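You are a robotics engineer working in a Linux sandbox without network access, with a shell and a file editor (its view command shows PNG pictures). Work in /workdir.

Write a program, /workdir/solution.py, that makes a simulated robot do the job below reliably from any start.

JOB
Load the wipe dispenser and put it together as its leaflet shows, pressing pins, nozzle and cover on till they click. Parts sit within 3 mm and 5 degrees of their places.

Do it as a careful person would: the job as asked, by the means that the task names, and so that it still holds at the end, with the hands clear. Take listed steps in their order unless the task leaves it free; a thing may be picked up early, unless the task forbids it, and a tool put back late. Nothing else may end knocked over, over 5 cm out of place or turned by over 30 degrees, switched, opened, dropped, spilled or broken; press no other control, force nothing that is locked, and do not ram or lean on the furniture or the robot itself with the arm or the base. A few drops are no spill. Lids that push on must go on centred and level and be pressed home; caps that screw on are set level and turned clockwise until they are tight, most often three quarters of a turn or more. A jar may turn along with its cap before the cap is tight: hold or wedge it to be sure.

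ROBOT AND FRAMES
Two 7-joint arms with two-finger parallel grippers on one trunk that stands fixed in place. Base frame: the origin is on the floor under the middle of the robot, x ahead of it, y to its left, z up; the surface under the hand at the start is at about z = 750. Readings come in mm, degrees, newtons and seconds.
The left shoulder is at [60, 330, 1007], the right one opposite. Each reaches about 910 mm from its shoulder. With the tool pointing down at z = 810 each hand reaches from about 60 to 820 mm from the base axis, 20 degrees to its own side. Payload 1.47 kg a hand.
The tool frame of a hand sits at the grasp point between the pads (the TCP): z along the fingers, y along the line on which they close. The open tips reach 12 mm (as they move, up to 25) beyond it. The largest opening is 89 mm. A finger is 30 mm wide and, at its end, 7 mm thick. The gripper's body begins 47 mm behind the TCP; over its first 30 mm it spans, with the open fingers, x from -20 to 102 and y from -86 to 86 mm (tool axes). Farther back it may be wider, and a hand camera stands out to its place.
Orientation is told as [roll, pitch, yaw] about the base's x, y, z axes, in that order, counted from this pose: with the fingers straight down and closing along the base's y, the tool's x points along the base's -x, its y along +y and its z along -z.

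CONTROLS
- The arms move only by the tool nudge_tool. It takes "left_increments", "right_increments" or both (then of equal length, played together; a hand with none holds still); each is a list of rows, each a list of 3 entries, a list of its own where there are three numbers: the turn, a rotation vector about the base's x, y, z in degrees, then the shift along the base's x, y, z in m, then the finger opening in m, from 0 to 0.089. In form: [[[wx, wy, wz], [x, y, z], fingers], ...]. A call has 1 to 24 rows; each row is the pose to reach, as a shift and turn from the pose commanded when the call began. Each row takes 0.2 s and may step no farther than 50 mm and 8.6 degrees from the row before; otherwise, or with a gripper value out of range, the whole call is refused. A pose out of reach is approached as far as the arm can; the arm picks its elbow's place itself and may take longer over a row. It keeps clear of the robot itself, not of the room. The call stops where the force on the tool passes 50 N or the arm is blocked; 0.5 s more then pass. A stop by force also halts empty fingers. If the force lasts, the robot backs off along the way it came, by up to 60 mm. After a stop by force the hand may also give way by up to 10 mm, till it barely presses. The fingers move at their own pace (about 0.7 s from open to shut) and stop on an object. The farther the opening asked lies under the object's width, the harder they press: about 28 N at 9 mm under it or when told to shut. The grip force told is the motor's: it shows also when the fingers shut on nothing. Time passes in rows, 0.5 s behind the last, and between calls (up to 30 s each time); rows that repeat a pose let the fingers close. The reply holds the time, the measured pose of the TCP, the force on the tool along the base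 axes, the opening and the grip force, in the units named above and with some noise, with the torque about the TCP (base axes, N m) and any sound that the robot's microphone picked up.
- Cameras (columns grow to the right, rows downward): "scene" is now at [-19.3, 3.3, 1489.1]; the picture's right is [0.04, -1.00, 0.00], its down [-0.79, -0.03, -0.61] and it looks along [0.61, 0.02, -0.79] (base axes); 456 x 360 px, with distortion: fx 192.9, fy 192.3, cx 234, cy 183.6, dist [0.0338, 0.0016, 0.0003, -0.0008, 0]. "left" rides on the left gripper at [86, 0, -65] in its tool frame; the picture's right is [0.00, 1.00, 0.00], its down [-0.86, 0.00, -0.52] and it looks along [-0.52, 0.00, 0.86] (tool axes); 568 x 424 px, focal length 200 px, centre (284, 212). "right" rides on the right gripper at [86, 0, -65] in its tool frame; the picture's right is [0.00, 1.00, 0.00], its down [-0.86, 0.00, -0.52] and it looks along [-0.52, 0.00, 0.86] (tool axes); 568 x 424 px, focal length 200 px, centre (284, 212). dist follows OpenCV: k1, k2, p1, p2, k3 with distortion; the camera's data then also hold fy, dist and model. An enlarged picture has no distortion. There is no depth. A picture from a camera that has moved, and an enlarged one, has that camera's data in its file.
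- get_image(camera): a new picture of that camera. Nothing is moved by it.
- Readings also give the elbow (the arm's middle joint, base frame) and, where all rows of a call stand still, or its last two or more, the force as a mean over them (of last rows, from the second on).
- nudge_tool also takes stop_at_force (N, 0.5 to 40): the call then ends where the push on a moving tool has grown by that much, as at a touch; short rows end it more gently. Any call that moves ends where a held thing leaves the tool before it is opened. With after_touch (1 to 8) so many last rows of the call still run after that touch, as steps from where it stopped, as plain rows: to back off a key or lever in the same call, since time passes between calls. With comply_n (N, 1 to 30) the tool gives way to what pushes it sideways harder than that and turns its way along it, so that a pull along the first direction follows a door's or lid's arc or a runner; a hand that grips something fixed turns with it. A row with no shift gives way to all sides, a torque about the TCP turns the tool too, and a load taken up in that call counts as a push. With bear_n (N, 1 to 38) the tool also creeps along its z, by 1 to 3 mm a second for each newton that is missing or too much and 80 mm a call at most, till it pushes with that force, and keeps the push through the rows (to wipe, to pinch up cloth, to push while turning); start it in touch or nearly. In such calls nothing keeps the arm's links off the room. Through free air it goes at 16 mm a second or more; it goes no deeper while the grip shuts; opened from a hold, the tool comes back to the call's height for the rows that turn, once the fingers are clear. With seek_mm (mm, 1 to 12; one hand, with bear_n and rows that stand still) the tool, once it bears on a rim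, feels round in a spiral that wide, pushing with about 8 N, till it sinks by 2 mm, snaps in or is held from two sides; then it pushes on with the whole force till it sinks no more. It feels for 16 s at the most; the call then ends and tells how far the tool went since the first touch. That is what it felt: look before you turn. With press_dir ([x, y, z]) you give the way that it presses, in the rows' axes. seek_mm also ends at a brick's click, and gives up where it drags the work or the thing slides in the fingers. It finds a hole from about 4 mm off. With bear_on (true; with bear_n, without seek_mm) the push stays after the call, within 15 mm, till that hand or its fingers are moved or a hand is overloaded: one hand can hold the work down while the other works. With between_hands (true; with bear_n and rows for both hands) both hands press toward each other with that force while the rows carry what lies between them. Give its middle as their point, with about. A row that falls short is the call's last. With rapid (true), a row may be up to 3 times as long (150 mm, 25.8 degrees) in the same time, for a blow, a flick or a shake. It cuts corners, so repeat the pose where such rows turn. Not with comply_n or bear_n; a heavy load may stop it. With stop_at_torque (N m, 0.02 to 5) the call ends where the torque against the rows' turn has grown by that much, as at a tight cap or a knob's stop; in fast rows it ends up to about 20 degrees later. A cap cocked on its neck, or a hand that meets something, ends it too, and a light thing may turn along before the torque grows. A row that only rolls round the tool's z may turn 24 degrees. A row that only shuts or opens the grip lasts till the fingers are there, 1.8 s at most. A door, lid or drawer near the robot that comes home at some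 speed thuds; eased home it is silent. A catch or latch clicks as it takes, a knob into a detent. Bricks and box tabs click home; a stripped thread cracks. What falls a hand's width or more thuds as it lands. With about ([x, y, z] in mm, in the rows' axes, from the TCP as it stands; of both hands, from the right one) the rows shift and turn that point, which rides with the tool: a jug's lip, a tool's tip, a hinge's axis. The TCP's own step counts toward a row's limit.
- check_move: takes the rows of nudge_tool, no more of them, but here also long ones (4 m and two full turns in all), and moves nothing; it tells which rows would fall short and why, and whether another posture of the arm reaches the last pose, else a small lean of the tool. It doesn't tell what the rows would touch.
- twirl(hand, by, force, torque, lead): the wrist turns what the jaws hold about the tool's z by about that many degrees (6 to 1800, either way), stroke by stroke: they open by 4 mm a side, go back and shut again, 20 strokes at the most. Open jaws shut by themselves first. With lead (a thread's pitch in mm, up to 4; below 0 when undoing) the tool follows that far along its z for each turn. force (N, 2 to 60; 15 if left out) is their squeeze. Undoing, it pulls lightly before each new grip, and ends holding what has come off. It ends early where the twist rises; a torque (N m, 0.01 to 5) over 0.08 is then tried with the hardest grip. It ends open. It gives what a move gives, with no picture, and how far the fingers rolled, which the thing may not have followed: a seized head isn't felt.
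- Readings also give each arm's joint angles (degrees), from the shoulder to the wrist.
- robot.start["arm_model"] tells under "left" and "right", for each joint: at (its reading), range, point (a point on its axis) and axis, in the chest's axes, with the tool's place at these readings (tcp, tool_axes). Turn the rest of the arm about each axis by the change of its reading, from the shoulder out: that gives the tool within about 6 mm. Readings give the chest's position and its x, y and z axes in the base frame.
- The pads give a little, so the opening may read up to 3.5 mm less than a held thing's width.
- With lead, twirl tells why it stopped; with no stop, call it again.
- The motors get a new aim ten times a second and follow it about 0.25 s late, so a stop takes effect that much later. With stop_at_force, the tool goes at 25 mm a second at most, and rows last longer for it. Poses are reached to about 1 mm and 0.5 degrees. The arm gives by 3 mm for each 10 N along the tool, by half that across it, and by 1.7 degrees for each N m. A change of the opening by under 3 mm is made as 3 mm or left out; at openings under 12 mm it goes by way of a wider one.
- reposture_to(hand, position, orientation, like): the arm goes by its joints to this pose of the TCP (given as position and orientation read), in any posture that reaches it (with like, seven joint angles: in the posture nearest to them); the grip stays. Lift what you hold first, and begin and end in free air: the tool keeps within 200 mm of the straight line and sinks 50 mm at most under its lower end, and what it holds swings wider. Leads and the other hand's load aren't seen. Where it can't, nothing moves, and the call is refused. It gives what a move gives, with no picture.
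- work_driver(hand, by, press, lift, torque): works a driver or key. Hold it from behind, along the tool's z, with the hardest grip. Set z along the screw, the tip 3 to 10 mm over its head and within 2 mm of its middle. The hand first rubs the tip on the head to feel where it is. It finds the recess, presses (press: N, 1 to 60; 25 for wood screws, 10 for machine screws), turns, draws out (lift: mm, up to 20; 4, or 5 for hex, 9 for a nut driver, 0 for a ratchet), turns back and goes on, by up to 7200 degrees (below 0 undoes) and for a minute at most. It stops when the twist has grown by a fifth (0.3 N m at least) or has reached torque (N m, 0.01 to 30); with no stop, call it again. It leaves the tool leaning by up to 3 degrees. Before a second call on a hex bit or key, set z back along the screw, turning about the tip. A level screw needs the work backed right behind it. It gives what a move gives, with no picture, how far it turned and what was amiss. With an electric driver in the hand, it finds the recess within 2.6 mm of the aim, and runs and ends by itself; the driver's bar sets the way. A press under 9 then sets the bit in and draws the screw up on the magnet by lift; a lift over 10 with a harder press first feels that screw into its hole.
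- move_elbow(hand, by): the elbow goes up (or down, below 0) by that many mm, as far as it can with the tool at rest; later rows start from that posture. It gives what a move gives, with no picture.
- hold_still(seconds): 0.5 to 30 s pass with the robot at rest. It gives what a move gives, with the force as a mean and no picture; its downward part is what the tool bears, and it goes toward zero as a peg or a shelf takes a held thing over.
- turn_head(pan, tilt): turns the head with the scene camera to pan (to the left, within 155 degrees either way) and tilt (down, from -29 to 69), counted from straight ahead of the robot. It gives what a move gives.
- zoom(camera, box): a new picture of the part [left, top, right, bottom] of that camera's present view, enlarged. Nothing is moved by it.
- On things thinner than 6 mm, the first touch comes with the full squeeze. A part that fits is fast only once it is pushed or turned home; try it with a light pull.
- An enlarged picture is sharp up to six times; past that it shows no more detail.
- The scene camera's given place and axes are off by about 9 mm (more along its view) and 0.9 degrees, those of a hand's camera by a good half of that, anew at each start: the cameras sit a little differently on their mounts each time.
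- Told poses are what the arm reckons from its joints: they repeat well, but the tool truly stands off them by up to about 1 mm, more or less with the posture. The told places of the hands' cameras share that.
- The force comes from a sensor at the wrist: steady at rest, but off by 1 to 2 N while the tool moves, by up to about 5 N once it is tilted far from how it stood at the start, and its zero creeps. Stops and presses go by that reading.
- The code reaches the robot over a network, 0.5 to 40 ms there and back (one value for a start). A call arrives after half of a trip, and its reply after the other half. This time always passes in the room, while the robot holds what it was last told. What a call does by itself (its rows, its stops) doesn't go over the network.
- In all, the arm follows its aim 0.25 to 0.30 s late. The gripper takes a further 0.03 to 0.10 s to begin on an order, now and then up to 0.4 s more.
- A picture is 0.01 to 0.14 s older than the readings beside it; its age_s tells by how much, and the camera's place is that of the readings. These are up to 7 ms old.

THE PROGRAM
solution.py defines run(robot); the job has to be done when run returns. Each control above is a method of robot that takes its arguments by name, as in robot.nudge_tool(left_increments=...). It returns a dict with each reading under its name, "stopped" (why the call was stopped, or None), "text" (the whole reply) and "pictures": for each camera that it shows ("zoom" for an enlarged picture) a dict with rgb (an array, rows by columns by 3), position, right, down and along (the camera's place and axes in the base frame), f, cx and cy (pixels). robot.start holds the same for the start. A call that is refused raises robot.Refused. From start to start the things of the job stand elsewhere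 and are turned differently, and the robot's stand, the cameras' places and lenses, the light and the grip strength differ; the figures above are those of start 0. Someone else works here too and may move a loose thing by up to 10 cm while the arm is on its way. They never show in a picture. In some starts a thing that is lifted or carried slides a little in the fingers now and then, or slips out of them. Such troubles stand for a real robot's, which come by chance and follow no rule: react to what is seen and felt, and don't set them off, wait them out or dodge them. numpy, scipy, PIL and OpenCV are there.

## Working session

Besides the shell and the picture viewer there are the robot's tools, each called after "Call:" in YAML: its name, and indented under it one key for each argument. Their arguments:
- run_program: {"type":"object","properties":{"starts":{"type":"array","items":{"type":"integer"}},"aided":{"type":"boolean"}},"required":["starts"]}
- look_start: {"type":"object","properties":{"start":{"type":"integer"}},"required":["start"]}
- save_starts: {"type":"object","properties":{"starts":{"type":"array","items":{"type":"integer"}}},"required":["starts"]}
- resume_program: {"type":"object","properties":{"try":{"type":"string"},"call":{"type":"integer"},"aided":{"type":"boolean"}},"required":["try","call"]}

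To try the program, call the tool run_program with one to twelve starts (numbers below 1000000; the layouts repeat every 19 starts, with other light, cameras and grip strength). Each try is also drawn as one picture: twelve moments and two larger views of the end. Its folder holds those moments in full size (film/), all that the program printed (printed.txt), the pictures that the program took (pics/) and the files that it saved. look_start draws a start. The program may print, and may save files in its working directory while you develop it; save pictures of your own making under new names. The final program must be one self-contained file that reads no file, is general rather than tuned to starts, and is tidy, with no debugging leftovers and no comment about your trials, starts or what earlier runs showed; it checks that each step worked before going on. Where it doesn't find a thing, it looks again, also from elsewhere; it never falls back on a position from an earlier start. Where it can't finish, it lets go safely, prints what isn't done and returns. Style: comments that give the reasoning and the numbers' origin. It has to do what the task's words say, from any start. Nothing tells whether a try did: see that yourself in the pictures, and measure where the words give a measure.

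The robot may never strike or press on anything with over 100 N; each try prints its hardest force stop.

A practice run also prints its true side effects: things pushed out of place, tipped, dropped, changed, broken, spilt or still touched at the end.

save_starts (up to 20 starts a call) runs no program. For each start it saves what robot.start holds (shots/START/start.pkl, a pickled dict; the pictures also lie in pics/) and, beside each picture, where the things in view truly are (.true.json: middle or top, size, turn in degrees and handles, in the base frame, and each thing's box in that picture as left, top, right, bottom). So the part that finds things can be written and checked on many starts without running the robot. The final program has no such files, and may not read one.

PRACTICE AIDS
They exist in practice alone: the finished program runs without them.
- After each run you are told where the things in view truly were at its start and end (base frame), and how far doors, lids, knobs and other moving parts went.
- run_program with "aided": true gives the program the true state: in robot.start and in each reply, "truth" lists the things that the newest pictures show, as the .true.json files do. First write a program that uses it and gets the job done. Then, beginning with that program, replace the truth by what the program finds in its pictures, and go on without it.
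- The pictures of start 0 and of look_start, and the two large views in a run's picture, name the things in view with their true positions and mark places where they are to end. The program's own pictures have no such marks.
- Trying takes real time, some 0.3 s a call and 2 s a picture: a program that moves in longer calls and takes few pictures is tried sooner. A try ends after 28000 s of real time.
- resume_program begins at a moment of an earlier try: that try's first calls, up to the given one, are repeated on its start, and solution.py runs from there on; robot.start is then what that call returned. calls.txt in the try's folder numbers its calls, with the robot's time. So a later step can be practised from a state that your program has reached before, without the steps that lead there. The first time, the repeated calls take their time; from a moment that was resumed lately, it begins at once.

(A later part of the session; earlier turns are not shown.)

View /workdir/runs/029_start62/film.png

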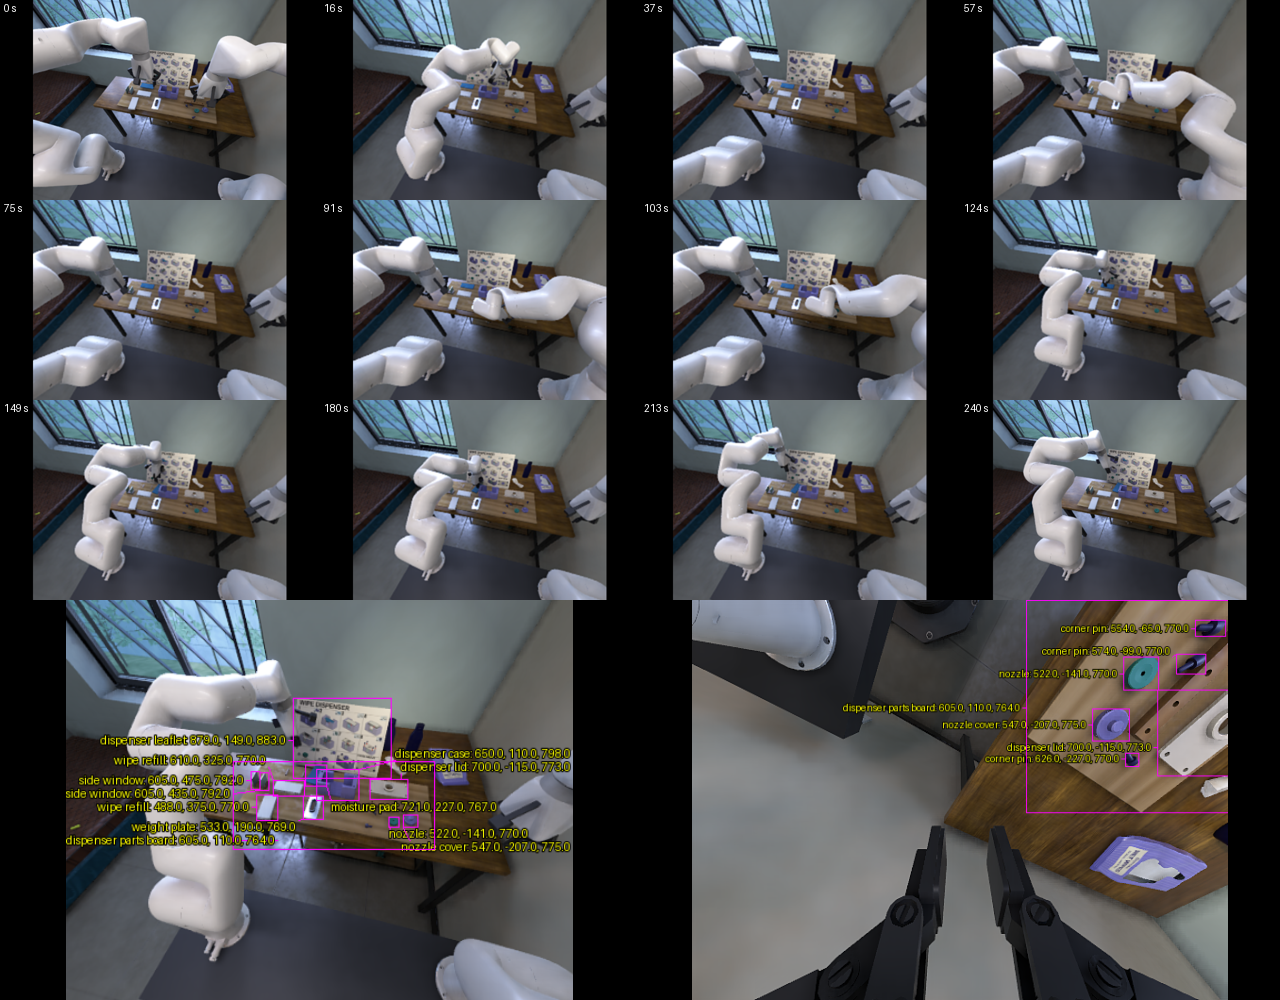

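```bash
cd /workdir; ls; wc -l src/*.py; cat build.py; cat src/a_base.py src/b_shapes.py
```

```text
build.py
cal0.py
cal1.py
cal_l0.npy
cal_r0.npy
col.py
dev_head.py
ed.py
hv.py
kin0.py
lg.sh
lib.py
lib0.py
mont.py
pics
pk.py
res.sh
runs
shots
sm.sh
solution.py
src
src_v024
start0
t1.py
t_col.py
t_dbg.py
t_det.py
t_flat.py
t_hunt.py
t_plan.py
t_rand.py
t_slip.py
t_spot.py
tr.sh
v.py
vw.py
x_drop.py
x_run.py
x_survey.py
x_t.py
    84 src/a_base.py
   253 src/b_shapes.py
   232 src/c_vision.py
   187 src/d_arm.py
   163 src/e_scene.py
   191 src/f_find.py
   266 src/g_plan.py
   256 src/h_eyes.py
   429 src/i_job.py
  2061 total
import sys,glob
mode=sys.argv[1] if len(sys.argv)>1 else 'dev'
src='\n\n'.join(open(f).read().strip('\n')+'\n' for f in sorted(glob.glob('src/*.py')))
if mode=='final':
    out=''.join(l for l in src.splitlines(True) if '#DEV' not in l)
else:
    out=src+'\n\n'+open('dev_head.py').read()
    for f in sys.argv[2:]: out+='\n\n'+open(f).read()
open('solution.py' if mode!='lib' else 'lib.py','w').write(out)
print(len(out.splitlines()),'lines')
"""Loads and assembles the wipe dispenser in the order of its leaflet:
pad, two refills, weight plate, two windows, lid, four pins, nozzle, cover.

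Every part goes through the same cycle: find it by colour, fit its model to the
edges in enlarged pictures, plan a grasp that is free at both ends, measure how
it lies in the hand, set it in by touch, and look whether it sits.
Units are mm, degrees and N; poses are 4x4 matrices in the base frame.
"""
import copy
import itertools
import re
from functools import cached_property, lru_cache

import cv2
import numpy as np
from scipy.spatial import ConvexHull
from scipy.spatial.transform import Rotation


class Retry(Exception):
    """A step went wrong in a way that a fresh look and a new try may mend."""


class Slipped(Retry):
    """The part that a hand carried is no longer in it."""


# ---------------------------------------------------------------- poses

UP = np.array([0.0, 0.0, 1.0])


def pose(at=(0, 0, 0), roll=0, pitch=0, yaw=0):
    out = np.eye(4)
    out[:3, :3] = Rotation.from_euler('xyz', [roll, pitch, yaw], degrees=True).as_matrix()
    out[:3, 3] = at
    return out


def apply(T, points):
    return np.asarray(points, float) @ T[:3, :3].T + T[:3, 3]


def inverse(T):
    return np.linalg.inv(T)


def moved(T, shift=(0, 0, 0), turn=(0, 0, 0)):
    """T shifted along, and turned in place about, the base's axes (turn: rotation vector)."""
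    out = T.copy()
    out[:3, :3] = Rotation.from_rotvec(np.radians(turn)).as_matrix() @ T[:3, :3]
    out[:3, 3] += shift
    return out


def offset(A, B):
    """The shift and turn for which moved(A, shift, turn) is B."""
    turn = Rotation.from_matrix(B[:3, :3] @ A[:3, :3].T).as_rotvec(degrees=True)
    return B[:3, 3] - A[:3, 3], turn


def raised(T, height):
    return moved(T, height * UP)


def norm(v):
    return float(np.linalg.norm(v))


def angle(u, v):
    return float(np.degrees(np.arccos(np.clip(np.dot(u, v) / norm(u) / norm(v), -1, 1))))


def heading(v):
    return float(np.degrees(np.arctan2(v[1], v[0])))


def levelled(T, height):
    return pose((*T[:2, 3], height), yaw=heading(T[:3, 0]))


DOWN = pose(pitch=180)  # the tool's axes at the told orientation [0, 0, 0]


# ---------------------------------------------------------------- shapes

def outline(length, width, radius=0.0, at=(0, 0), z=0.0):
    """Corners of a level rounded rectangle, counter-clockwise; a circle at the largest radius."""
    points = []
    for k, (sx, sy) in enumerate(((1, 1), (-1, 1), (-1, -1), (1, -1))):
        for a in np.radians(90 * k + np.linspace(0, 90, 11 if radius else 1)):
            points.append((at[0] + sx * (length / 2 - radius) + radius * np.cos(a),
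                           at[1] + sy * (width / 2 - radius) + radius * np.sin(a), z))
    points = np.array(points)
    return points[np.linalg.norm(points - np.roll(points, 1, 0), axis=1) > 1e-6]


def circle(diameter, z, at=(0, 0)):
    return outline(diameter, diameter, diameter / 2, at, z)


def along_edge(a, b, spacing):
    """Evenly spread samples of the edge a-b: points, directions and the length of each."""
    length = norm(b - a)
    n = int(np.ceil(length / spacing))
    return (a + np.outer((np.arange(n) + 0.5) / n, b - a),
            np.tile((b - a) / length, (n, 1)), np.full(n, length / n))


class Block:
    """An upright prism with rounded corners; foot and top are chamfers as (inward, upward)."""

    def __init__(self, length, width, low, high, radius=0.0, at=(0, 0), foot=(0, 0), top=(0, 0)):
        self.centre = np.array([at[0], at[1], (low + high) / 2])
        self.half = np.array([length, width, high - low]) / 2
        self.radius = radius
        self.levels = {(foot[0], low), (0, low + foot[1]), (0, high - top[1]), (top[0], high)}

    @cached_property
    def hull(self):
        return ConvexHull(np.vstack([
            outline(*(2 * self.half[:2] - 2 * inset), max(self.radius - inset, 0), self.centre, z)
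            for inset, z in sorted(self.levels)]))

    @cached_property
    def planes(self):
        return np.unique(self.hull.equations.round(6), axis=0)

    def edges(self, spacing):
        """Samples of all edges, each with the normals of the two faces that meet there."""
        hull = self.hull
        for i, (corners, others) in enumerate(zip(hull.simplices, hull.neighbors)):
            for k, j in enumerate(others):
                n0, n1 = hull.equations[i, :3], hull.equations[j, :3]
                if i < j and n0 @ n1 < 0.9999:
                    p, t, w = along_edge(*hull.points[np.delete(corners, k)], spacing)
                    yield p, t, w, np.tile(n0, (len(p), 1)), np.tile(n1, (len(p), 1))

    def distance(self, points):
        """Signed distance of points from the block, leaving the chamfers aside."""
        q = np.abs(points - self.centre) - self.half
        a, b = q[..., 0] + self.radius, q[..., 1] + self.radius
        side = (np.hypot(np.maximum(a, 0), np.maximum(b, 0))
                + np.minimum(np.maximum(a, b), 0) - self.radius)
        return (np.hypot(np.maximum(side, 0), np.maximum(q[..., 2], 0))
                + np.minimum(np.maximum(side, q[..., 2]), 0))

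    def crossing(self, eye, points, grow):
        """Where the rays from eye (0) through points (1) enter the block; inf if they miss."""
        normals, d = self.planes[:, :3], self.planes[:, 3] - grow
        rate = (points - eye) @ normals.T
        rate[np.abs(rate) < 1e-9] = 1e-9
        t = -(normals @ eye + d) / rate
        enter = np.where(rate < 0, t, 0).max(1)
        return np.where(enter < np.where(rate > 0, t, np.inf).min(1), enter, np.inf)

    def skin(self, spacing):
        """Points all over the block's faces."""
        axes = [np.linspace(-h, h, int(np.ceil(2 * h / spacing)) + 1) for h in self.half]
        grid = np.stack(np.meshgrid(*axes), -1).reshape(-1, 3)
        grid = grid[(np.abs(grid) > self.half - 1e-6).any(1)]
        if self.radius:
            beyond = np.maximum(np.abs(grid[:, :2]) - self.half[:2] + self.radius, 0)
            length = np.maximum(np.linalg.norm(beyond, axis=1, keepdims=True), self.radius)
            grid[:, :2] -= np.sign(grid[:, :2]) * beyond * (1 - self.radius / length)
        return self.centre + grid


def disc(diameter, low, high, **chamfers):
    return Block(diameter, diameter, low, high, diameter / 2, **chamfers)


class Shape:
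    """A rigid thing made of blocks, with its origin under its middle and x along its length.

    tint: its colour as (log R/G, log B/G).  rims: outlines on upward faces that show as
    edges, such as holes."""

    def __init__(self, name, blocks, tint=None, rims=(), round_=False, outlined=True):
        self.name, self.blocks, self.tint, self.rims = name, blocks, tint, rims
        self.round, self.outlined = round_, outlined
        low = np.min([b.centre - b.half for b in blocks], 0)
        high = np.max([b.centre + b.half for b in blocks], 0)
        self.middle, self.size = (low + high) / 2, high - low
        self.span = norm(self.size) / 2
        self.strain = np.eye(3)

    def squashed(self, direction, share):
        """The shape as it looks when pressed to that share of its width along a direction."""
        shape = copy.copy(self)
        shape.strain = np.eye(3) - (1 - share) * np.outer(direction, direction)
        return shape

    @cached_property
    def samples(self):
        """Points, directions, lengths and face normals of the edges, and which are rims."""
        spacing = self.span / 30
        rows = [e for b in self.blocks for e in b.edges(spacing)] if self.outlined else []
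        count = sum(len(e[0]) for e in rows)
        for rim in self.rims:
            for a, b in zip(rim, np.roll(rim, -1, 0)):
                p, t, w = along_edge(a, b, spacing)
                rows.append((p, t, w, np.tile(UP, (len(p), 1)), np.tile(-UP, (len(p), 1))))
        columns = [np.concatenate(c) for c in zip(*rows)]
        return (*columns, np.arange(len(columns[0])) >= count)

    @cached_property
    def surface(self):
        """Points strewn evenly over the outer faces, and their normals."""
        triangles = np.vstack([b.hull.points[b.hull.simplices] for b in self.blocks])
        normals = np.vstack([b.hull.equations[:, :3] for b in self.blocks])
        areas = np.linalg.norm(np.cross(*(triangles[:, 1:] - triangles[:, :1]).swapaxes(0, 1)), axis=1)
        dice = np.random.default_rng(0)
        some = dice.choice(len(areas), 240, p=areas / areas.sum())
        points = np.einsum('ij,ijk->ik', dice.dirichlet((1, 1, 1), len(some)), triangles[some])
        outer = self.distance(np.eye(4), points + 2 * normals[some]) > 0
        return points[outer], normals[some][outer]

    @cached_property
    def skin(self):
        return np.vstack([b.skin(self.span / 8) for b in self.blocks])

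    def distance(self, T, points):
        local = apply(inverse(T), points)
        return np.min([b.distance(local) for b in self.blocks], 0)

    def crossing(self, T, eye, points, grow):
        back = inverse(T)
        eye, points = apply(back, eye), apply(back, points)
        return np.min([b.crossing(eye, points, grow) for b in self.blocks], 0)


# The kit. Sizes and tints were measured in enlarged pictures of a calibrated hand camera.
SIGNS = ((1, 1), (1, -1), (-1, 1), (-1, -1))
HOLES = [(75 * sx, 29 * sy) for sx, sy in SIGNS]
CASE_FLOOR, CASE_TOP, LID_TOP, COLLAR_TOP = 12, 72, 78, 88  # over the case's underside
GROOVE = 36.5  # from the case's middle to that of a window's groove


def wall_rim(side):
    """The top face of one half of the case: an end wall and two stubs with their grooves."""
    outer = outline(168, 84, 10, z=CASE_TOP)
    outer = outer[outer[:, 0] > 0]
    stub = [(24, 42), (24, 38.8), (28, 38.8), (28, 34.2), (24, 34.2), (24, 31), (66, 31)]
    inner = [(x, y, CASE_TOP) for x, y in stub + [(x, -y) for x, y in stub[::-1]]]
    return np.vstack([outer[np.argsort(np.arctan2(outer[:, 1], outer[:, 0]))], inner]) * (side, 1, 1)


CASE = Shape('case', [Block(168, 84, 0, CASE_FLOOR, 10)]
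             + [Block(18, 84, 0, CASE_TOP, 8.9, (75 * s, 0)) for s in (1, -1)]
             + [Block(51, 11, 0, CASE_TOP, 0, (49.5 * sx, 36.5 * sy)) for sx, sy in SIGNS],
             (-0.02, 0.47), [wall_rim(1), wall_rim(-1)] + [circle(7.6, CASE_TOP, h) for h in HOLES],
             outlined=False)
PAD = Shape('moisture pad', [Block(127, 57, 0, 10, 1.5, foot=(1, 1), top=(1, 1))], (-0.70, 0.45))
REFILL = Shape('wipe refill', [Block(123, 55, 0, 16)], (-0.06, 0.10))
PLATE = Shape('weight plate', [Block(124, 56, 0, 3, 6), Block(68, 24, 3, 14, 12)], (-0.07, 0.14),
              [outline(124, 56, 6, z=3), outline(68, 24, 12, z=14), outline(58, 14, 7, z=14)],
              outlined=False)  # its sides mirror the board
WINDOW = Shape('side window', [Block(55, 4, 0, 59, 0.7, foot=(0.6, 0.6), top=(0.6, 0.6))],
               (-0.19, 0.06))
# Of a window in its grooves only the top face shows well.
WINDOW_TOP = Shape('window top', [Block(55, 4, 58.4, 59)], WINDOW.tint)
LID = Shape('lid', [Block(168, 84, 6, 12, 10), disc(48, 12, 22, top=(1, 1))]
            + [Block(8, 61, 0, 6, 0, (61.5 * s, 0), foot=(2.5, 3)) for s in (1, -1)],
            (0.03, -0.01), [circle(8.4, 12, h) for h in HOLES])
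# A pin stands on its tip: 16 mm of shank under 11 mm of head.
PIN = Shape('corner pin', [disc(7.2, 0, 16, foot=(1.2, 1.8)), disc(16, 16, 27, top=(1.3, 2))],
            (0.0, 0.65), round_=True)
NOZZLE = Shape('nozzle', [disc(31, 0, 8, foot=(1.5, 1.5)), disc(38, 8, 17, top=(1, 1))],
               (-0.81, 0.04), [circle(6, 17)], round_=True)
COVER = Shape('nozzle cover', [disc(48, 0, 14, top=(2, 2)), disc(18, 14, 26, top=(2, 2))],
              (0.01, 0.49), round_=True)
SLABS = (PAD, REFILL, WINDOW)

# Fixtures of the parts board, in its frame: origin in the middle of its top, x as the case's.
BOARD_THICKNESS = 12
BOARD = Shape('board', [Block(800, 320, -BOARD_THICKNESS, 0)])
CASE_ON_BOARD = pose((0, 45, 0))
RACK = Shape('pin rack', [Block(160, 26, 0, 17)])
RACK_ON_BOARD = pose((225, -5, 0))
WINDOWS_ON_BOARD = [pose((x, 0, 0), yaw=90) for x in (-326, -366)]
STANDS = Shape('stands', [Block(72, 40, 0, 12, 0, (-346, 0)),  # the windows' holder, and the pad's ribs
                          Block(12, 46, 0, 8, 0, (-176, 105)), Block(12, 46, 0, 8, 0, (-254, 105))])
# The leaflet leans back by 20 degrees from a line 10 mm behind the board.
LEAFLET = Shape('leaflet', [Block(420, 100, 0, 285, 0, (0, 50))], (0.03, 0))
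LEAFLET_ON_BOARD = pose((-40, 168, -BOARD_THICKNESS), roll=-20)
# Kept out of: the packs and bottles behind the board, and the walls to either side.
CLUTTER = Shape('clutter', [Block(1600, 300, -20, 70, 0, (0, 345)), Block(1600, 300, -20, 260, 0, (0, 450)),
                            Block(200, 2000, -800, 1200, 0, (720, 0)),
                            Block(200, 2000, -800, 1200, 0, (-760, 0))])
TABLE_TOP = 750
TABLE = Shape('table', [Block(3000, 3000, -100, 0)])
TABLE_FRONT = 30  # the table's width before the board
# Past that, the grey of floor and robot shows. It is told in the board's frame.
BEYOND = Shape('beyond', [Block(3000, 1000, -12, -11, 0, (0, -660 - TABLE_FRONT))], (0, 0.1))
SHOULDER = Shape('shoulder', [disc(170, -400, 340)])  # with the upper arm standing on it


def tip_reach(opening):
    """How far the fingertips lie beyond the TCP: they swing on 55 mm links (felt on the board)."""
    return np.sqrt(55 ** 2 - (opening / 2 - 9) ** 2) - 29.7


@lru_cache(maxsize=None)
def fingers(opening):
    """The moving parts of the gripper in the tool frame, as the other hand's camera shows them."""
    tip, y = tip_reach(opening), opening / 2
    blocks = []
    for s in (1, -1):
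        for length, inner, outer, low, high in ((30, 0, 7, -40, 0), (16, 7, 14, -45, -8),
                                                (29, 3, 19, -58, -40), (14, 14, 32, -70, -50),
                                                (14, 30, 52 - max(y - 30, 0) * 0.7, -86, -62)):
            blocks.append(Block(length, outer - inner, tip + low, tip + high, 0,
                                (0, s * (y + (inner + outer) / 2))))
    return Shape('fingers', blocks)


# Palm, its upper part, the box on its back, camera, camera stalk, flange and wrist.
PALM = Shape('palm', [Block(48, 104, -85, -47, 0, (4, 0)), Block(68, 104, -155, -85, 0, (1, 0)),
                      Block(26, 30, -122, -78, 0, (-44, 0)), Block(35, 26, -102, -65, 0, (90, 0)),
                      Block(45, 12, -130, -88, 0, (55, 0)), Block(80, 80, -290, -155)])


@lru_cache(maxsize=None)
def finger_points(opening):
    blocks = fingers(opening).blocks
    points = np.vstack([b.skin(5 if i % 5 < 2 else 10) for i, b in enumerate(blocks)])
    # The pads' corners are rounded by 3 mm.
    corner = (np.abs(points[:, 0]) > 14.9) & (points[:, 2] > tip_reach(opening) - 0.1)
    points[corner] -= 0.9 * np.column_stack(
        [np.sign(points[corner, 0]), np.zeros(corner.sum()), np.ones(corner.sum())])
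    return points


PALM_POINTS = np.vstack([b.skin(20 if b.centre[2] < -110 else 10) for b in PALM.blocks])
```

```bash
cd /workdir; cat src/i_job.py | head -420
```

```text
# ---------------------------------------------------------------- the job

TRIES = 8
# Where to try a part, in steps of its play along the case's x and y, while it finds no way in.
PROBES = [(0, 0), (0, 0), (0, 1), (0, -1), (1, 0), (-1, 0), (1, 1), (-1, -1), (1, -1), (-1, 1)]


def seated(shape, T, seat):
    """Whether a part at T is in its seat, or needs only a push from above to get there."""
    shift = offset(seat, T)[0]
    lean, swing = angle(T[:3, 2], UP), angle(T[:3, 0], seat[:3, 0])
    if shape in STANDING:
        return norm(shift[:2]) < 2.5 and lean < 10 and shift[2] < STANDING[shape] + 3
    return (norm(shift[:2]) < 2.8 and lean < 3.5 and min(swing, 180 - swing) < 4
            and shift[2] < {WINDOW: 46}.get(shape, 3))


class Job:
    def __init__(self, robot):
        self.arms = [Arm(robot, side) for side in ('left', 'right')]
        self.scene = Scene(self.arms)
        self.eyes, self.planner = Eyes(self.scene), Planner(self.scene)
        self.todo = list(STEPS)
        self.placed = None  # the part of the present step, once it is let go at its seat

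    @property
    def carrier(self):
        return next((arm for arm in self.arms if arm.held), None)

    def survey(self):
        wanted = [shape for shape, _ in self.todo]
        for part in (self.placed, self.carrier and self.carrier.held):
            if part:
                wanted.remove(part.shape)
        self.eyes.survey(wanted, self.todo[0])

    # ------------------------------------------------------------ taking and letting go

    def sight(self, arm, part, earlier=()):
        """Measures a loose part anew in an enlarged shot, together with earlier ones."""
        shape, T, others = part.shape, part.pose, self.scene.screens([part])
        shot = arm.look(around(shape, T, 6 if earlier else 14))
        lean = angle(T[:3, 2], UP) % 90
        slack, axes = (TIPPED if 2 < lean < 88 else LEVEL), np.eye(3)
        if shape is WINDOW and T[2, 2] > 0.98:
            slack, axes = SLOTTED, levelled(T, 0)[:3, :3]
        if earlier:  # two views tell the height as well
            slack = np.maximum(slack, (0, 0, 1.5, 0, 0, 0))
            T, share = fit(shape, T, [shot, *earlier], slack, others, 2, axes=axes)
        else:
            T, share = fit(shape, T, [shot], slack, others, shift=8, axes=axes)
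            if share < 0.7:
                at = apply(T, shape.middle + 6 * (shape is PIN) * UP)
                T, share = max((T, share), locate(self.scene, shape, shot, at, heading(T[:3, 0]), others),
                               key=lambda result: result[1])
        mark(shot, shape, T, share)  #DEV
        log('near' if earlier else 'far', T, share)  #DEV
        if share < 0.5:
            self.eyes.doubt(part)
            raise Retry(f'the {shape.name} is not where it was')
        part.put(T)
        return shot

    def pick(self, parts, goal):
        """Takes one of the parts, if possible so that it can go straight to goal."""
        plan = self.planner.choose(parts, goal)
        for _ in range(3):
            if plan is None:
                self.drag(parts)
                raise Retry(f'the {parts[0].shape.name} lies where the fingers do not fit')
            part, arm, grasp, T = plan
            log('pick', part.shape.name, arm.side, T @ DOWN, grasp.width, grasp.wide, grasp.short)  #DEV
            arm.order = grasp.wide
            self.planner.failed.append((arm, T))  # till the hand has got there
            self.eyes.go(arm, T @ pose((0, 0, -HOVER)))
            self.planner.failed.pop()
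            far = self.sight(arm, part)
            T = self.planner.adjust(arm, part, grasp, T)
            if T is not None:
                break
            plan = self.planner.choose(parts, goal)
        else:
            raise Retry(f'no grasp on the {part.shape.name} holds good at a close look')
        arm.order = grasp.wide
        self.eyes.go(arm, T @ pose((0, 0, -28)))
        hold = inverse(part.pose) @ T
        self.sight(arm, part, [far])
        T = part.pose @ hold
        self.planner.failed.append((arm, T))
        arm.align(T @ pose((0, 0, -20)), 1.0)
        for _ in range(2):  # the force reading alone may end a move, as it is 1 to 2 N off
            if arm.feel(offset(arm.aim, T)[0], 3, 4.0) and norm(offset(arm.tool, T)[0]) > 1.5:
                log('touch at pick', offset(arm.tool, T)[0])  #DEV
                continue
            break
        if norm(offset(arm.tool, T)[0]) > 3:
            self.eyes.doubt(part, 150)
            raise Retry(f'the fingers met something beside the {part.shape.name}')
        arm.grip(grasp.shut)
        log('gripped', arm.opening, arm.squeeze, offset(arm.tool, T)[0])  #DEV
        if not max(grasp.width - 5, grasp.shut + 1) < arm.opening < grasp.width + 3:
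            arm.grip(grasp.wide)
            self.eyes.doubt(part)
            raise Retry(f'the fingers missed the {part.shape.name}')
        self.planner.failed.pop()
        # The fingers draw the part to their middle and square; along them it stays as it lay.
        shift, turn = offset(np.eye(4), inverse(arm.tool) @ T)
        arm.taken = pose(shift * (1, 0, 1), pitch=turn[1]) @ inverse(grasp.tool)
        part.holder, part.local = arm, arm.taken
        arm.held, arm.grasp = part, grasp
        arm.glide(raised(arm.aim, 40), 10)
        return arm

    def drag(self, parts):
        """Draws one of the parts into the open: at 4 N the rubber fingertips hold it better
        than the board does. In any case the parts are then looked for anew."""
        plan = next(((part, *way) for part in parts if (way := self.planner.to_drag(part))), None)
        if plan:
            part, arm, T, shift = plan
            log('drag', part.shape.name, part.pose, shift)  #DEV
            arm.order = 0
            self.eyes.go(arm, raised(T, 60))
            self.sight(arm, part)
            arm.glide(raised(T, 25))
            if arm.feel(-30 * UP, 1.5, 2):
                arm.play([arm.aim] * 2 + line(arm.aim, moved(arm.aim, shift), 8), bear_n=4,
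                         press_dir=[0, 0, -1])
                arm.aim = arm.tool
                part.put(moved(part.pose, shift))
            arm.glide(raised(arm.aim, 70), 15)
        for part in parts:
            self.eyes.doubt(part)
        self.planner.failed = []

    def in_hand(self, arm):
        """Measures how the part lies between the fingers: it may have slid, or swung about them."""
        part, shape = arm.held, arm.held.shape
        shot = arm.look(around(shape, part.pose, 10))
        slack, swings = (1, 1, 2, 1, 2.5, 1), (0, -10, 10, -20, 20)
        if shape in (PAD, NOZZLE):
            shape = shape.squashed(part.local[1, :3], arm.opening / arm.grasp.width)
        elif arm.grasp.width == WINDOW.size[1]:  # seen edge on, it shows no more than a slide
            slack, swings = (0.3, 0.15, 4, 0.15, 0.3, 0.15), (0,)
        pinch = pose((0, 0, tip_reach(arm.opening) - 6))
        best, most = None, 0.45
        for swing, slide in itertools.product(swings, (0, 4, 8)):
            guess = arm.tool @ pinch @ pose(pitch=swing) @ inverse(pinch) @ arm.taken
            T, share = fit(shape, raised(guess, -slide), [shot], slack, axes=arm.tool[:3, :3])
            if share - 0.1 * bool(swing) > most + 0.03:
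                best, most = T, share - 0.1 * bool(swing)
            if most > 0.9:
                break
        if best is not None:
            mark(shot, part.shape, best, most)  #DEV
            part.put(best, arm)
        log('in hand', apply(part.local, shape.middle) - apply(arm.taken, shape.middle), offset(arm.taken, part.local)[1], most)  #DEV

    def release(self, arm, play=8):
        part, arm.held = arm.held, None
        part.put(part.pose)
        arm.grip(max(arm.grasp.width + play, 14))
        arm.glide(raised(arm.aim, 70), 15)

    def lay_down(self, arm, goal):
        """Lays the held part on a free place of the board, ready to be taken to goal."""
        part, shape = arm.held, arm.held.shape
        self.in_hand(arm)
        T = self.planner.stopover(arm, part, arm.grasp, goal)
        self.eyes.go(arm, raised(T, 30))
        if arm.feel(-30 * UP, 3) and arm.tool[2, 3] - T[2, 3] > 6:
            for other in self.scene.loose():
                if norm(other.middle - part.middle) < 200:
                    self.eyes.doubt(other)
            raise Retry(f'something lies where the {shape.name} was to go')
        if topples(shape, arm.grasp):
            self.release(arm, 60)
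            self.eyes.doubt(part)
            return
        self.release(arm)
        # It comes to rest on the side that is lowest.
        down = part.pose[:3, 1 if shape is WINDOW else 2]
        level = down * (1, 1, 0) if shape is PIN else np.sign(down[2]) * UP
        T = moved(part.pose, turn=np.cross(down, level) / max(norm(np.cross(down, level)), 1e-9) * angle(down, level))
        part.put(settle(shape, T, -UP, self.scene.ground()))
        log('staged', part.pose)  #DEV

    # ------------------------------------------------------------ setting in

    def insert(self, arm, seat):
        """Sets the held part in at its seat. False if that can't be done with the present hold."""
        scene, eyes = self.scene, self.eyes
        part, shape, short = arm.held, arm.held.shape, arm.grasp.short
        rim = {PIN: LID_TOP, NOZZLE: COLLAR_TOP, COVER: COLLAR_TOP + 9}.get(shape, CASE_TOP) - seat[2, 3]
        play = {WINDOW: 0.8, PIN: 1.5}.get(shape, 2.0)  # what clearance and chamfers forgive
        # From this height over its seat on, a part is guided and can be let go.
        enough = {WINDOW: 44, PAD: 8, REFILL: 8, PLATE: 8}.get(shape, rim - 2.5)

        def target(height, probe=(0, 0)):
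            return scene.case.pose @ moved(seat, (*np.multiply(probe, play), height)) @ inverse(part.local)

        def plan(seats):
            """Of these seats, which are alike, the one that the hand gets to best."""
            tools = [scene.case.pose @ raised(S, short + 2) @ inverse(part.local) for S in seats]
            put = self.planner.best(arm, tools, (arm.grasp.width, arm.grasp.width + 8), [part], 3, 70)
            return put and next((S,) for S, T in zip(seats, tools) if T is put[1])

        for probe in PROBES:
            if not (chosen := plan(alike(shape, seat))):
                return False
            seat = chosen[0]
            # Seen from two heights with the hand turned as it will be, the seat and the part
            # share the errors of camera and arm, which then cancel. The first look is from as
            # steeply above as the arm allows.
            looks = [moved(target(rim + up), -target(0)[:3, 0] * (aside, aside, 0))
                     for up, aside in ((70, 40), (34, 40), (20, 40), (34, 0), (12, 0))[shape is not PIN:]]
            eyes.go(arm, next((T for T in looks if scene.room_at(arm, T) > 4), looks[-1]))
            self.in_hand(arm)
            shots = [eyes.top_shot(arm)]
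            if not eyes.track(shots):
                eyes.retrieve_case()
                continue
            if not plan([seat]):
                continue
            arm.glide(target(rim + 10))
            self.in_hand(arm)
            if shape in (WINDOW, *STANDING):
                eyes.track(shots + [eyes.top_shot(arm)], 0)
            arm.align(target(rim + 4, probe), 0.4 * play)
            log('aligned', probe, offset(arm.tool, target(rim + 4, probe))[0])  #DEV
            height = self.lower(arm, target(0)[2, 3], short, rim, enough)
            if height < enough:
                self.release(arm, 20 if shape is PIN else 8)  # a pin may sway
                stands = shape in STANDING or (shape is WINDOW and height > 2)
                part.put(scene.case.pose @ raised(seat, height * stands), scene.case)
                self.placed = part
                return True
            arm.glide(raised(arm.aim, rim + 10 - height), 10)
        return False

    def lower(self, arm, home, short, rim, enough):
        """Lowers the held part by touch; returns how far it then is over its seat.

        home is the tool's height with the part in its seat. Under the rim, rubbing may end
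        a move early, so it goes on with a little more force."""
        arm.clicks = 0
        near = 0.7 if arm.held.shape is PIN else 2.5  # a pin has to stick in its hole, or it flips out
        for force in (3, 5, 8):
            try:
                arm.feel((home + (short or -3.5) - arm.tool[2, 3]) * UP, 2, force)
            except Slipped:
                if arm.tool[2, 3] - home > enough:
                    raise
                break
            height = arm.tool[2, 3] - home
            log('lowered', arm.held.shape.name, bool(arm.stopped), height, arm.force)  #DEV
            if height < short + near or (force > 3 and height > rim - 2):
                break
        return arm.tool[2, 3] - home

    def lose(self, part):
        """Forgets where a part is; it will be looked for where it was last."""
        self.eyes.doubt(part)
        self.placed = None

    def check(self, arm, seat):
        """Looks whether the part that was let go stands in its seat: from where the hand is,
        and, if that leaves a doubt, from other sides."""
        scene, part = self.scene, self.placed
        for yaw, tilt in ((None, None), (25, 12), (115, -14), (205, 38)):
            if yaw and not self.eyes.view(arm, part.middle, 200, (yaw, yaw + 30), (tilt, 12, -5, 28)):
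                continue
            if part.shape is LID:  # it hides the case's rim, and may have drawn the case along
                scene.lid = part
                self.eyes.track([self.eyes.top_shot(arm)])
                scene.lid = None
            home = scene.case.pose @ seat
            # A window that was let go high in its grooves may have slid down by itself.
            slid = part.shape is WINDOW and part.pose[2, 3] > home[2, 3] + 3
            for guess in (part.pose, home) if slid else (part.pose,):
                T, share = self.eyes.in_case(arm, part.shape, guess, [part])
                if share > 0.65 and seated(part.shape, T, home):
                    return T
        self.lose(part)
        raise Retry(f'the {part.shape.name} does not sit right')

    def press(self, part, seat):
        """Presses a part down with the shut fingertips: till it clicks, or, if it has no click,
        till it is felt to stand on its seat."""
        shape = part.shape
        home = apply(self.scene.case.pose @ seat, shape.size[2] * UP)[2] + tip_reach(0)
        if not (found := self.planner.to_touch(part, apply(part.pose, (shape.size[2] + 8) * UP))):
            raise Retry(f'the {shape.name} cannot be reached')
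        arm, over = found
        arm.order = 0
        self.eyes.go(arm, raised(over, 10))
        arm.align(over, 0.8)
        zero = arm.force
        arm.feel((home - 2 - over[2, 3]) * UP, 2)
        touch, before = arm.tool, 0.0
        outward = (over[:3, 3] - arm.chain.shoulder) * (1, 1, 0)
        for _ in range(40):
            push, height = arm.force - zero, arm.tool[2, 3] - home
            clicked = sum(a.clicks for a in self.arms) > 0
            log('press', height, push, offset(touch, arm.tool)[0][:2], clicked)  #DEV
            if push[2] > (41 if shape in STANDING else 12) or height < -4:
                break
            if clicked and height < 1.5 and push[2] > (15 if height < 0.5 else 22):
                break
            # Under load the arm gives way outward, by 0.27 mm a newton, and would tip the part.
            aside = (0.6 * offset(arm.tool, touch)[0] + push / 8
                     - 0.27 * max(push[2] - before, 0) * outward / norm(outward))
            before = push[2]
            arm.play([moved(arm.aim, (*aside[:2], -2))] * 3)
        arm.follow(line(arm.aim, arm.tool, 10) + line(arm.tool, raised(over, 40)))
        part.put(self.scene.case.pose @ raised(seat, height * (height > 2)), self.scene.case)
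        if height < -2.5:
            self.lose(part)
            raise Retry(f'the {shape.name} is not in its seat')
        self.check(arm, seat)
        if height > 2:
            raise Retry(f'the {shape.name} does not go home')

    def step(self):
        """Does the first of the steps that are still to do, going on from where it has got to."""
        shape, seat = self.todo[0]
        for _ in range(5):
            goal = self.scene.case.pose @ seat
            if self.eyes.doubts or not (self.placed or self.carrier or self.scene.loose(shape)):
                self.survey()
            for part in self.scene.loose(shape):
                if seated(shape, part.pose, goal):  # it has fallen into place
                    part.put(part.pose, self.scene.case)
                    self.placed = part
            if self.placed:
                break
            if not (self.carrier or self.scene.loose(shape)):
                raise Retry(f'no {shape.name} is to be seen')
            arm = self.carrier or self.pick(self.scene.loose(shape), goal)
            if arm.grasp.final and self.insert(arm, seat):
                seen = self.check(arm, seat)
                if shape in (WINDOW, *STANDING):  # it is pressed where it stands
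                    self.placed.put(seen, self.scene.case)
            else:
                self.lay_down(arm, goal)
        if not self.placed:
            raise Retry(f'the {shape.name} does not go in')
        if shape in STANDING or (shape is WINDOW and self.placed.local[2, 3] > seat[2, 3] + 1):
            self.press(self.placed, seat)
        if shape is LID:
            self.scene.lid = self.placed
        self.placed = None
        for arm in self.arms:
            arm.clicks = 0
        self.todo.pop(0)

    def secure(self):
        """A pin that lies at the board's edge, or beside the board, may roll off the table at
        the first jolt. It is laid in a safe place before anything else is touched."""
        goal = self.scene.case.pose @ next(seat for shape, seat in STEPS if shape is PIN)
        if not self.carrier:
            self.survey()
        for _ in range(4):
            risky = [p for p in self.scene.loose(PIN) if abs(p.pose[2, 2]) < 0.7
                     and self.scene.inset(apply(p.pose, 21 * UP)) < 12]
            if not (risky or self.carrier):
                break
            self.lay_down(self.carrier or self.pick(risky, goal), goal)

    # ------------------------------------------------------------ keeping at it

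    def recover(self, trouble):
        arm = self.scene.active
        if arm is None:
            return
        if isinstance(trouble, Slipped):
            arm = self.carrier
            self.lose(arm.held)
            arm.held = None
        # Up, over whatever may lie there now, but no farther than the arm reaches with ease.
        arm.aim, chain = arm.tool, arm.chain
        way = line(arm.aim, raised(arm.aim, max(TABLE_TOP + 190 - arm.aim[2, 3], 0)), 15)
        least = min(chain.ease(arm.joints), 0) - 5
        arm.play(list(itertools.takewhile(lambda T: chain.ease(chain.solve(T, arm.joints)) > least, way)))

    def persist(self, action):
        """Does the action, starting anew after each trouble."""
        trouble = None
        for _ in range(TRIES):
            try:
                if trouble:
                    self.recover(trouble)
                return action()
            except Retry as error:
                trouble = error
                log('RETRY', trouble)  #DEV
        raise trouble

    def let_go(self):
        """Puts down what a hand still holds: on a free place or, failing that, right below."""
        arm = self.carrier
        if arm is None:
            return
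        try:
            self.lay_down(arm, self.scene.case.pose @ self.todo[0][1])
        except Retry:
            if arm.held:
                arm.feel((TABLE_TOP - arm.aim[2, 3]) * UP, 3)
                self.release(arm)

    def withdraw(self):
        self.let_go()
        if self.scene.active:
            self.scene.travel(self.scene.active, self.scene.active.rest)


def run(robot):
    job = Job(robot)
    try:
        job.persist(job.eyes.prepare)
        job.persist(job.secure)
```

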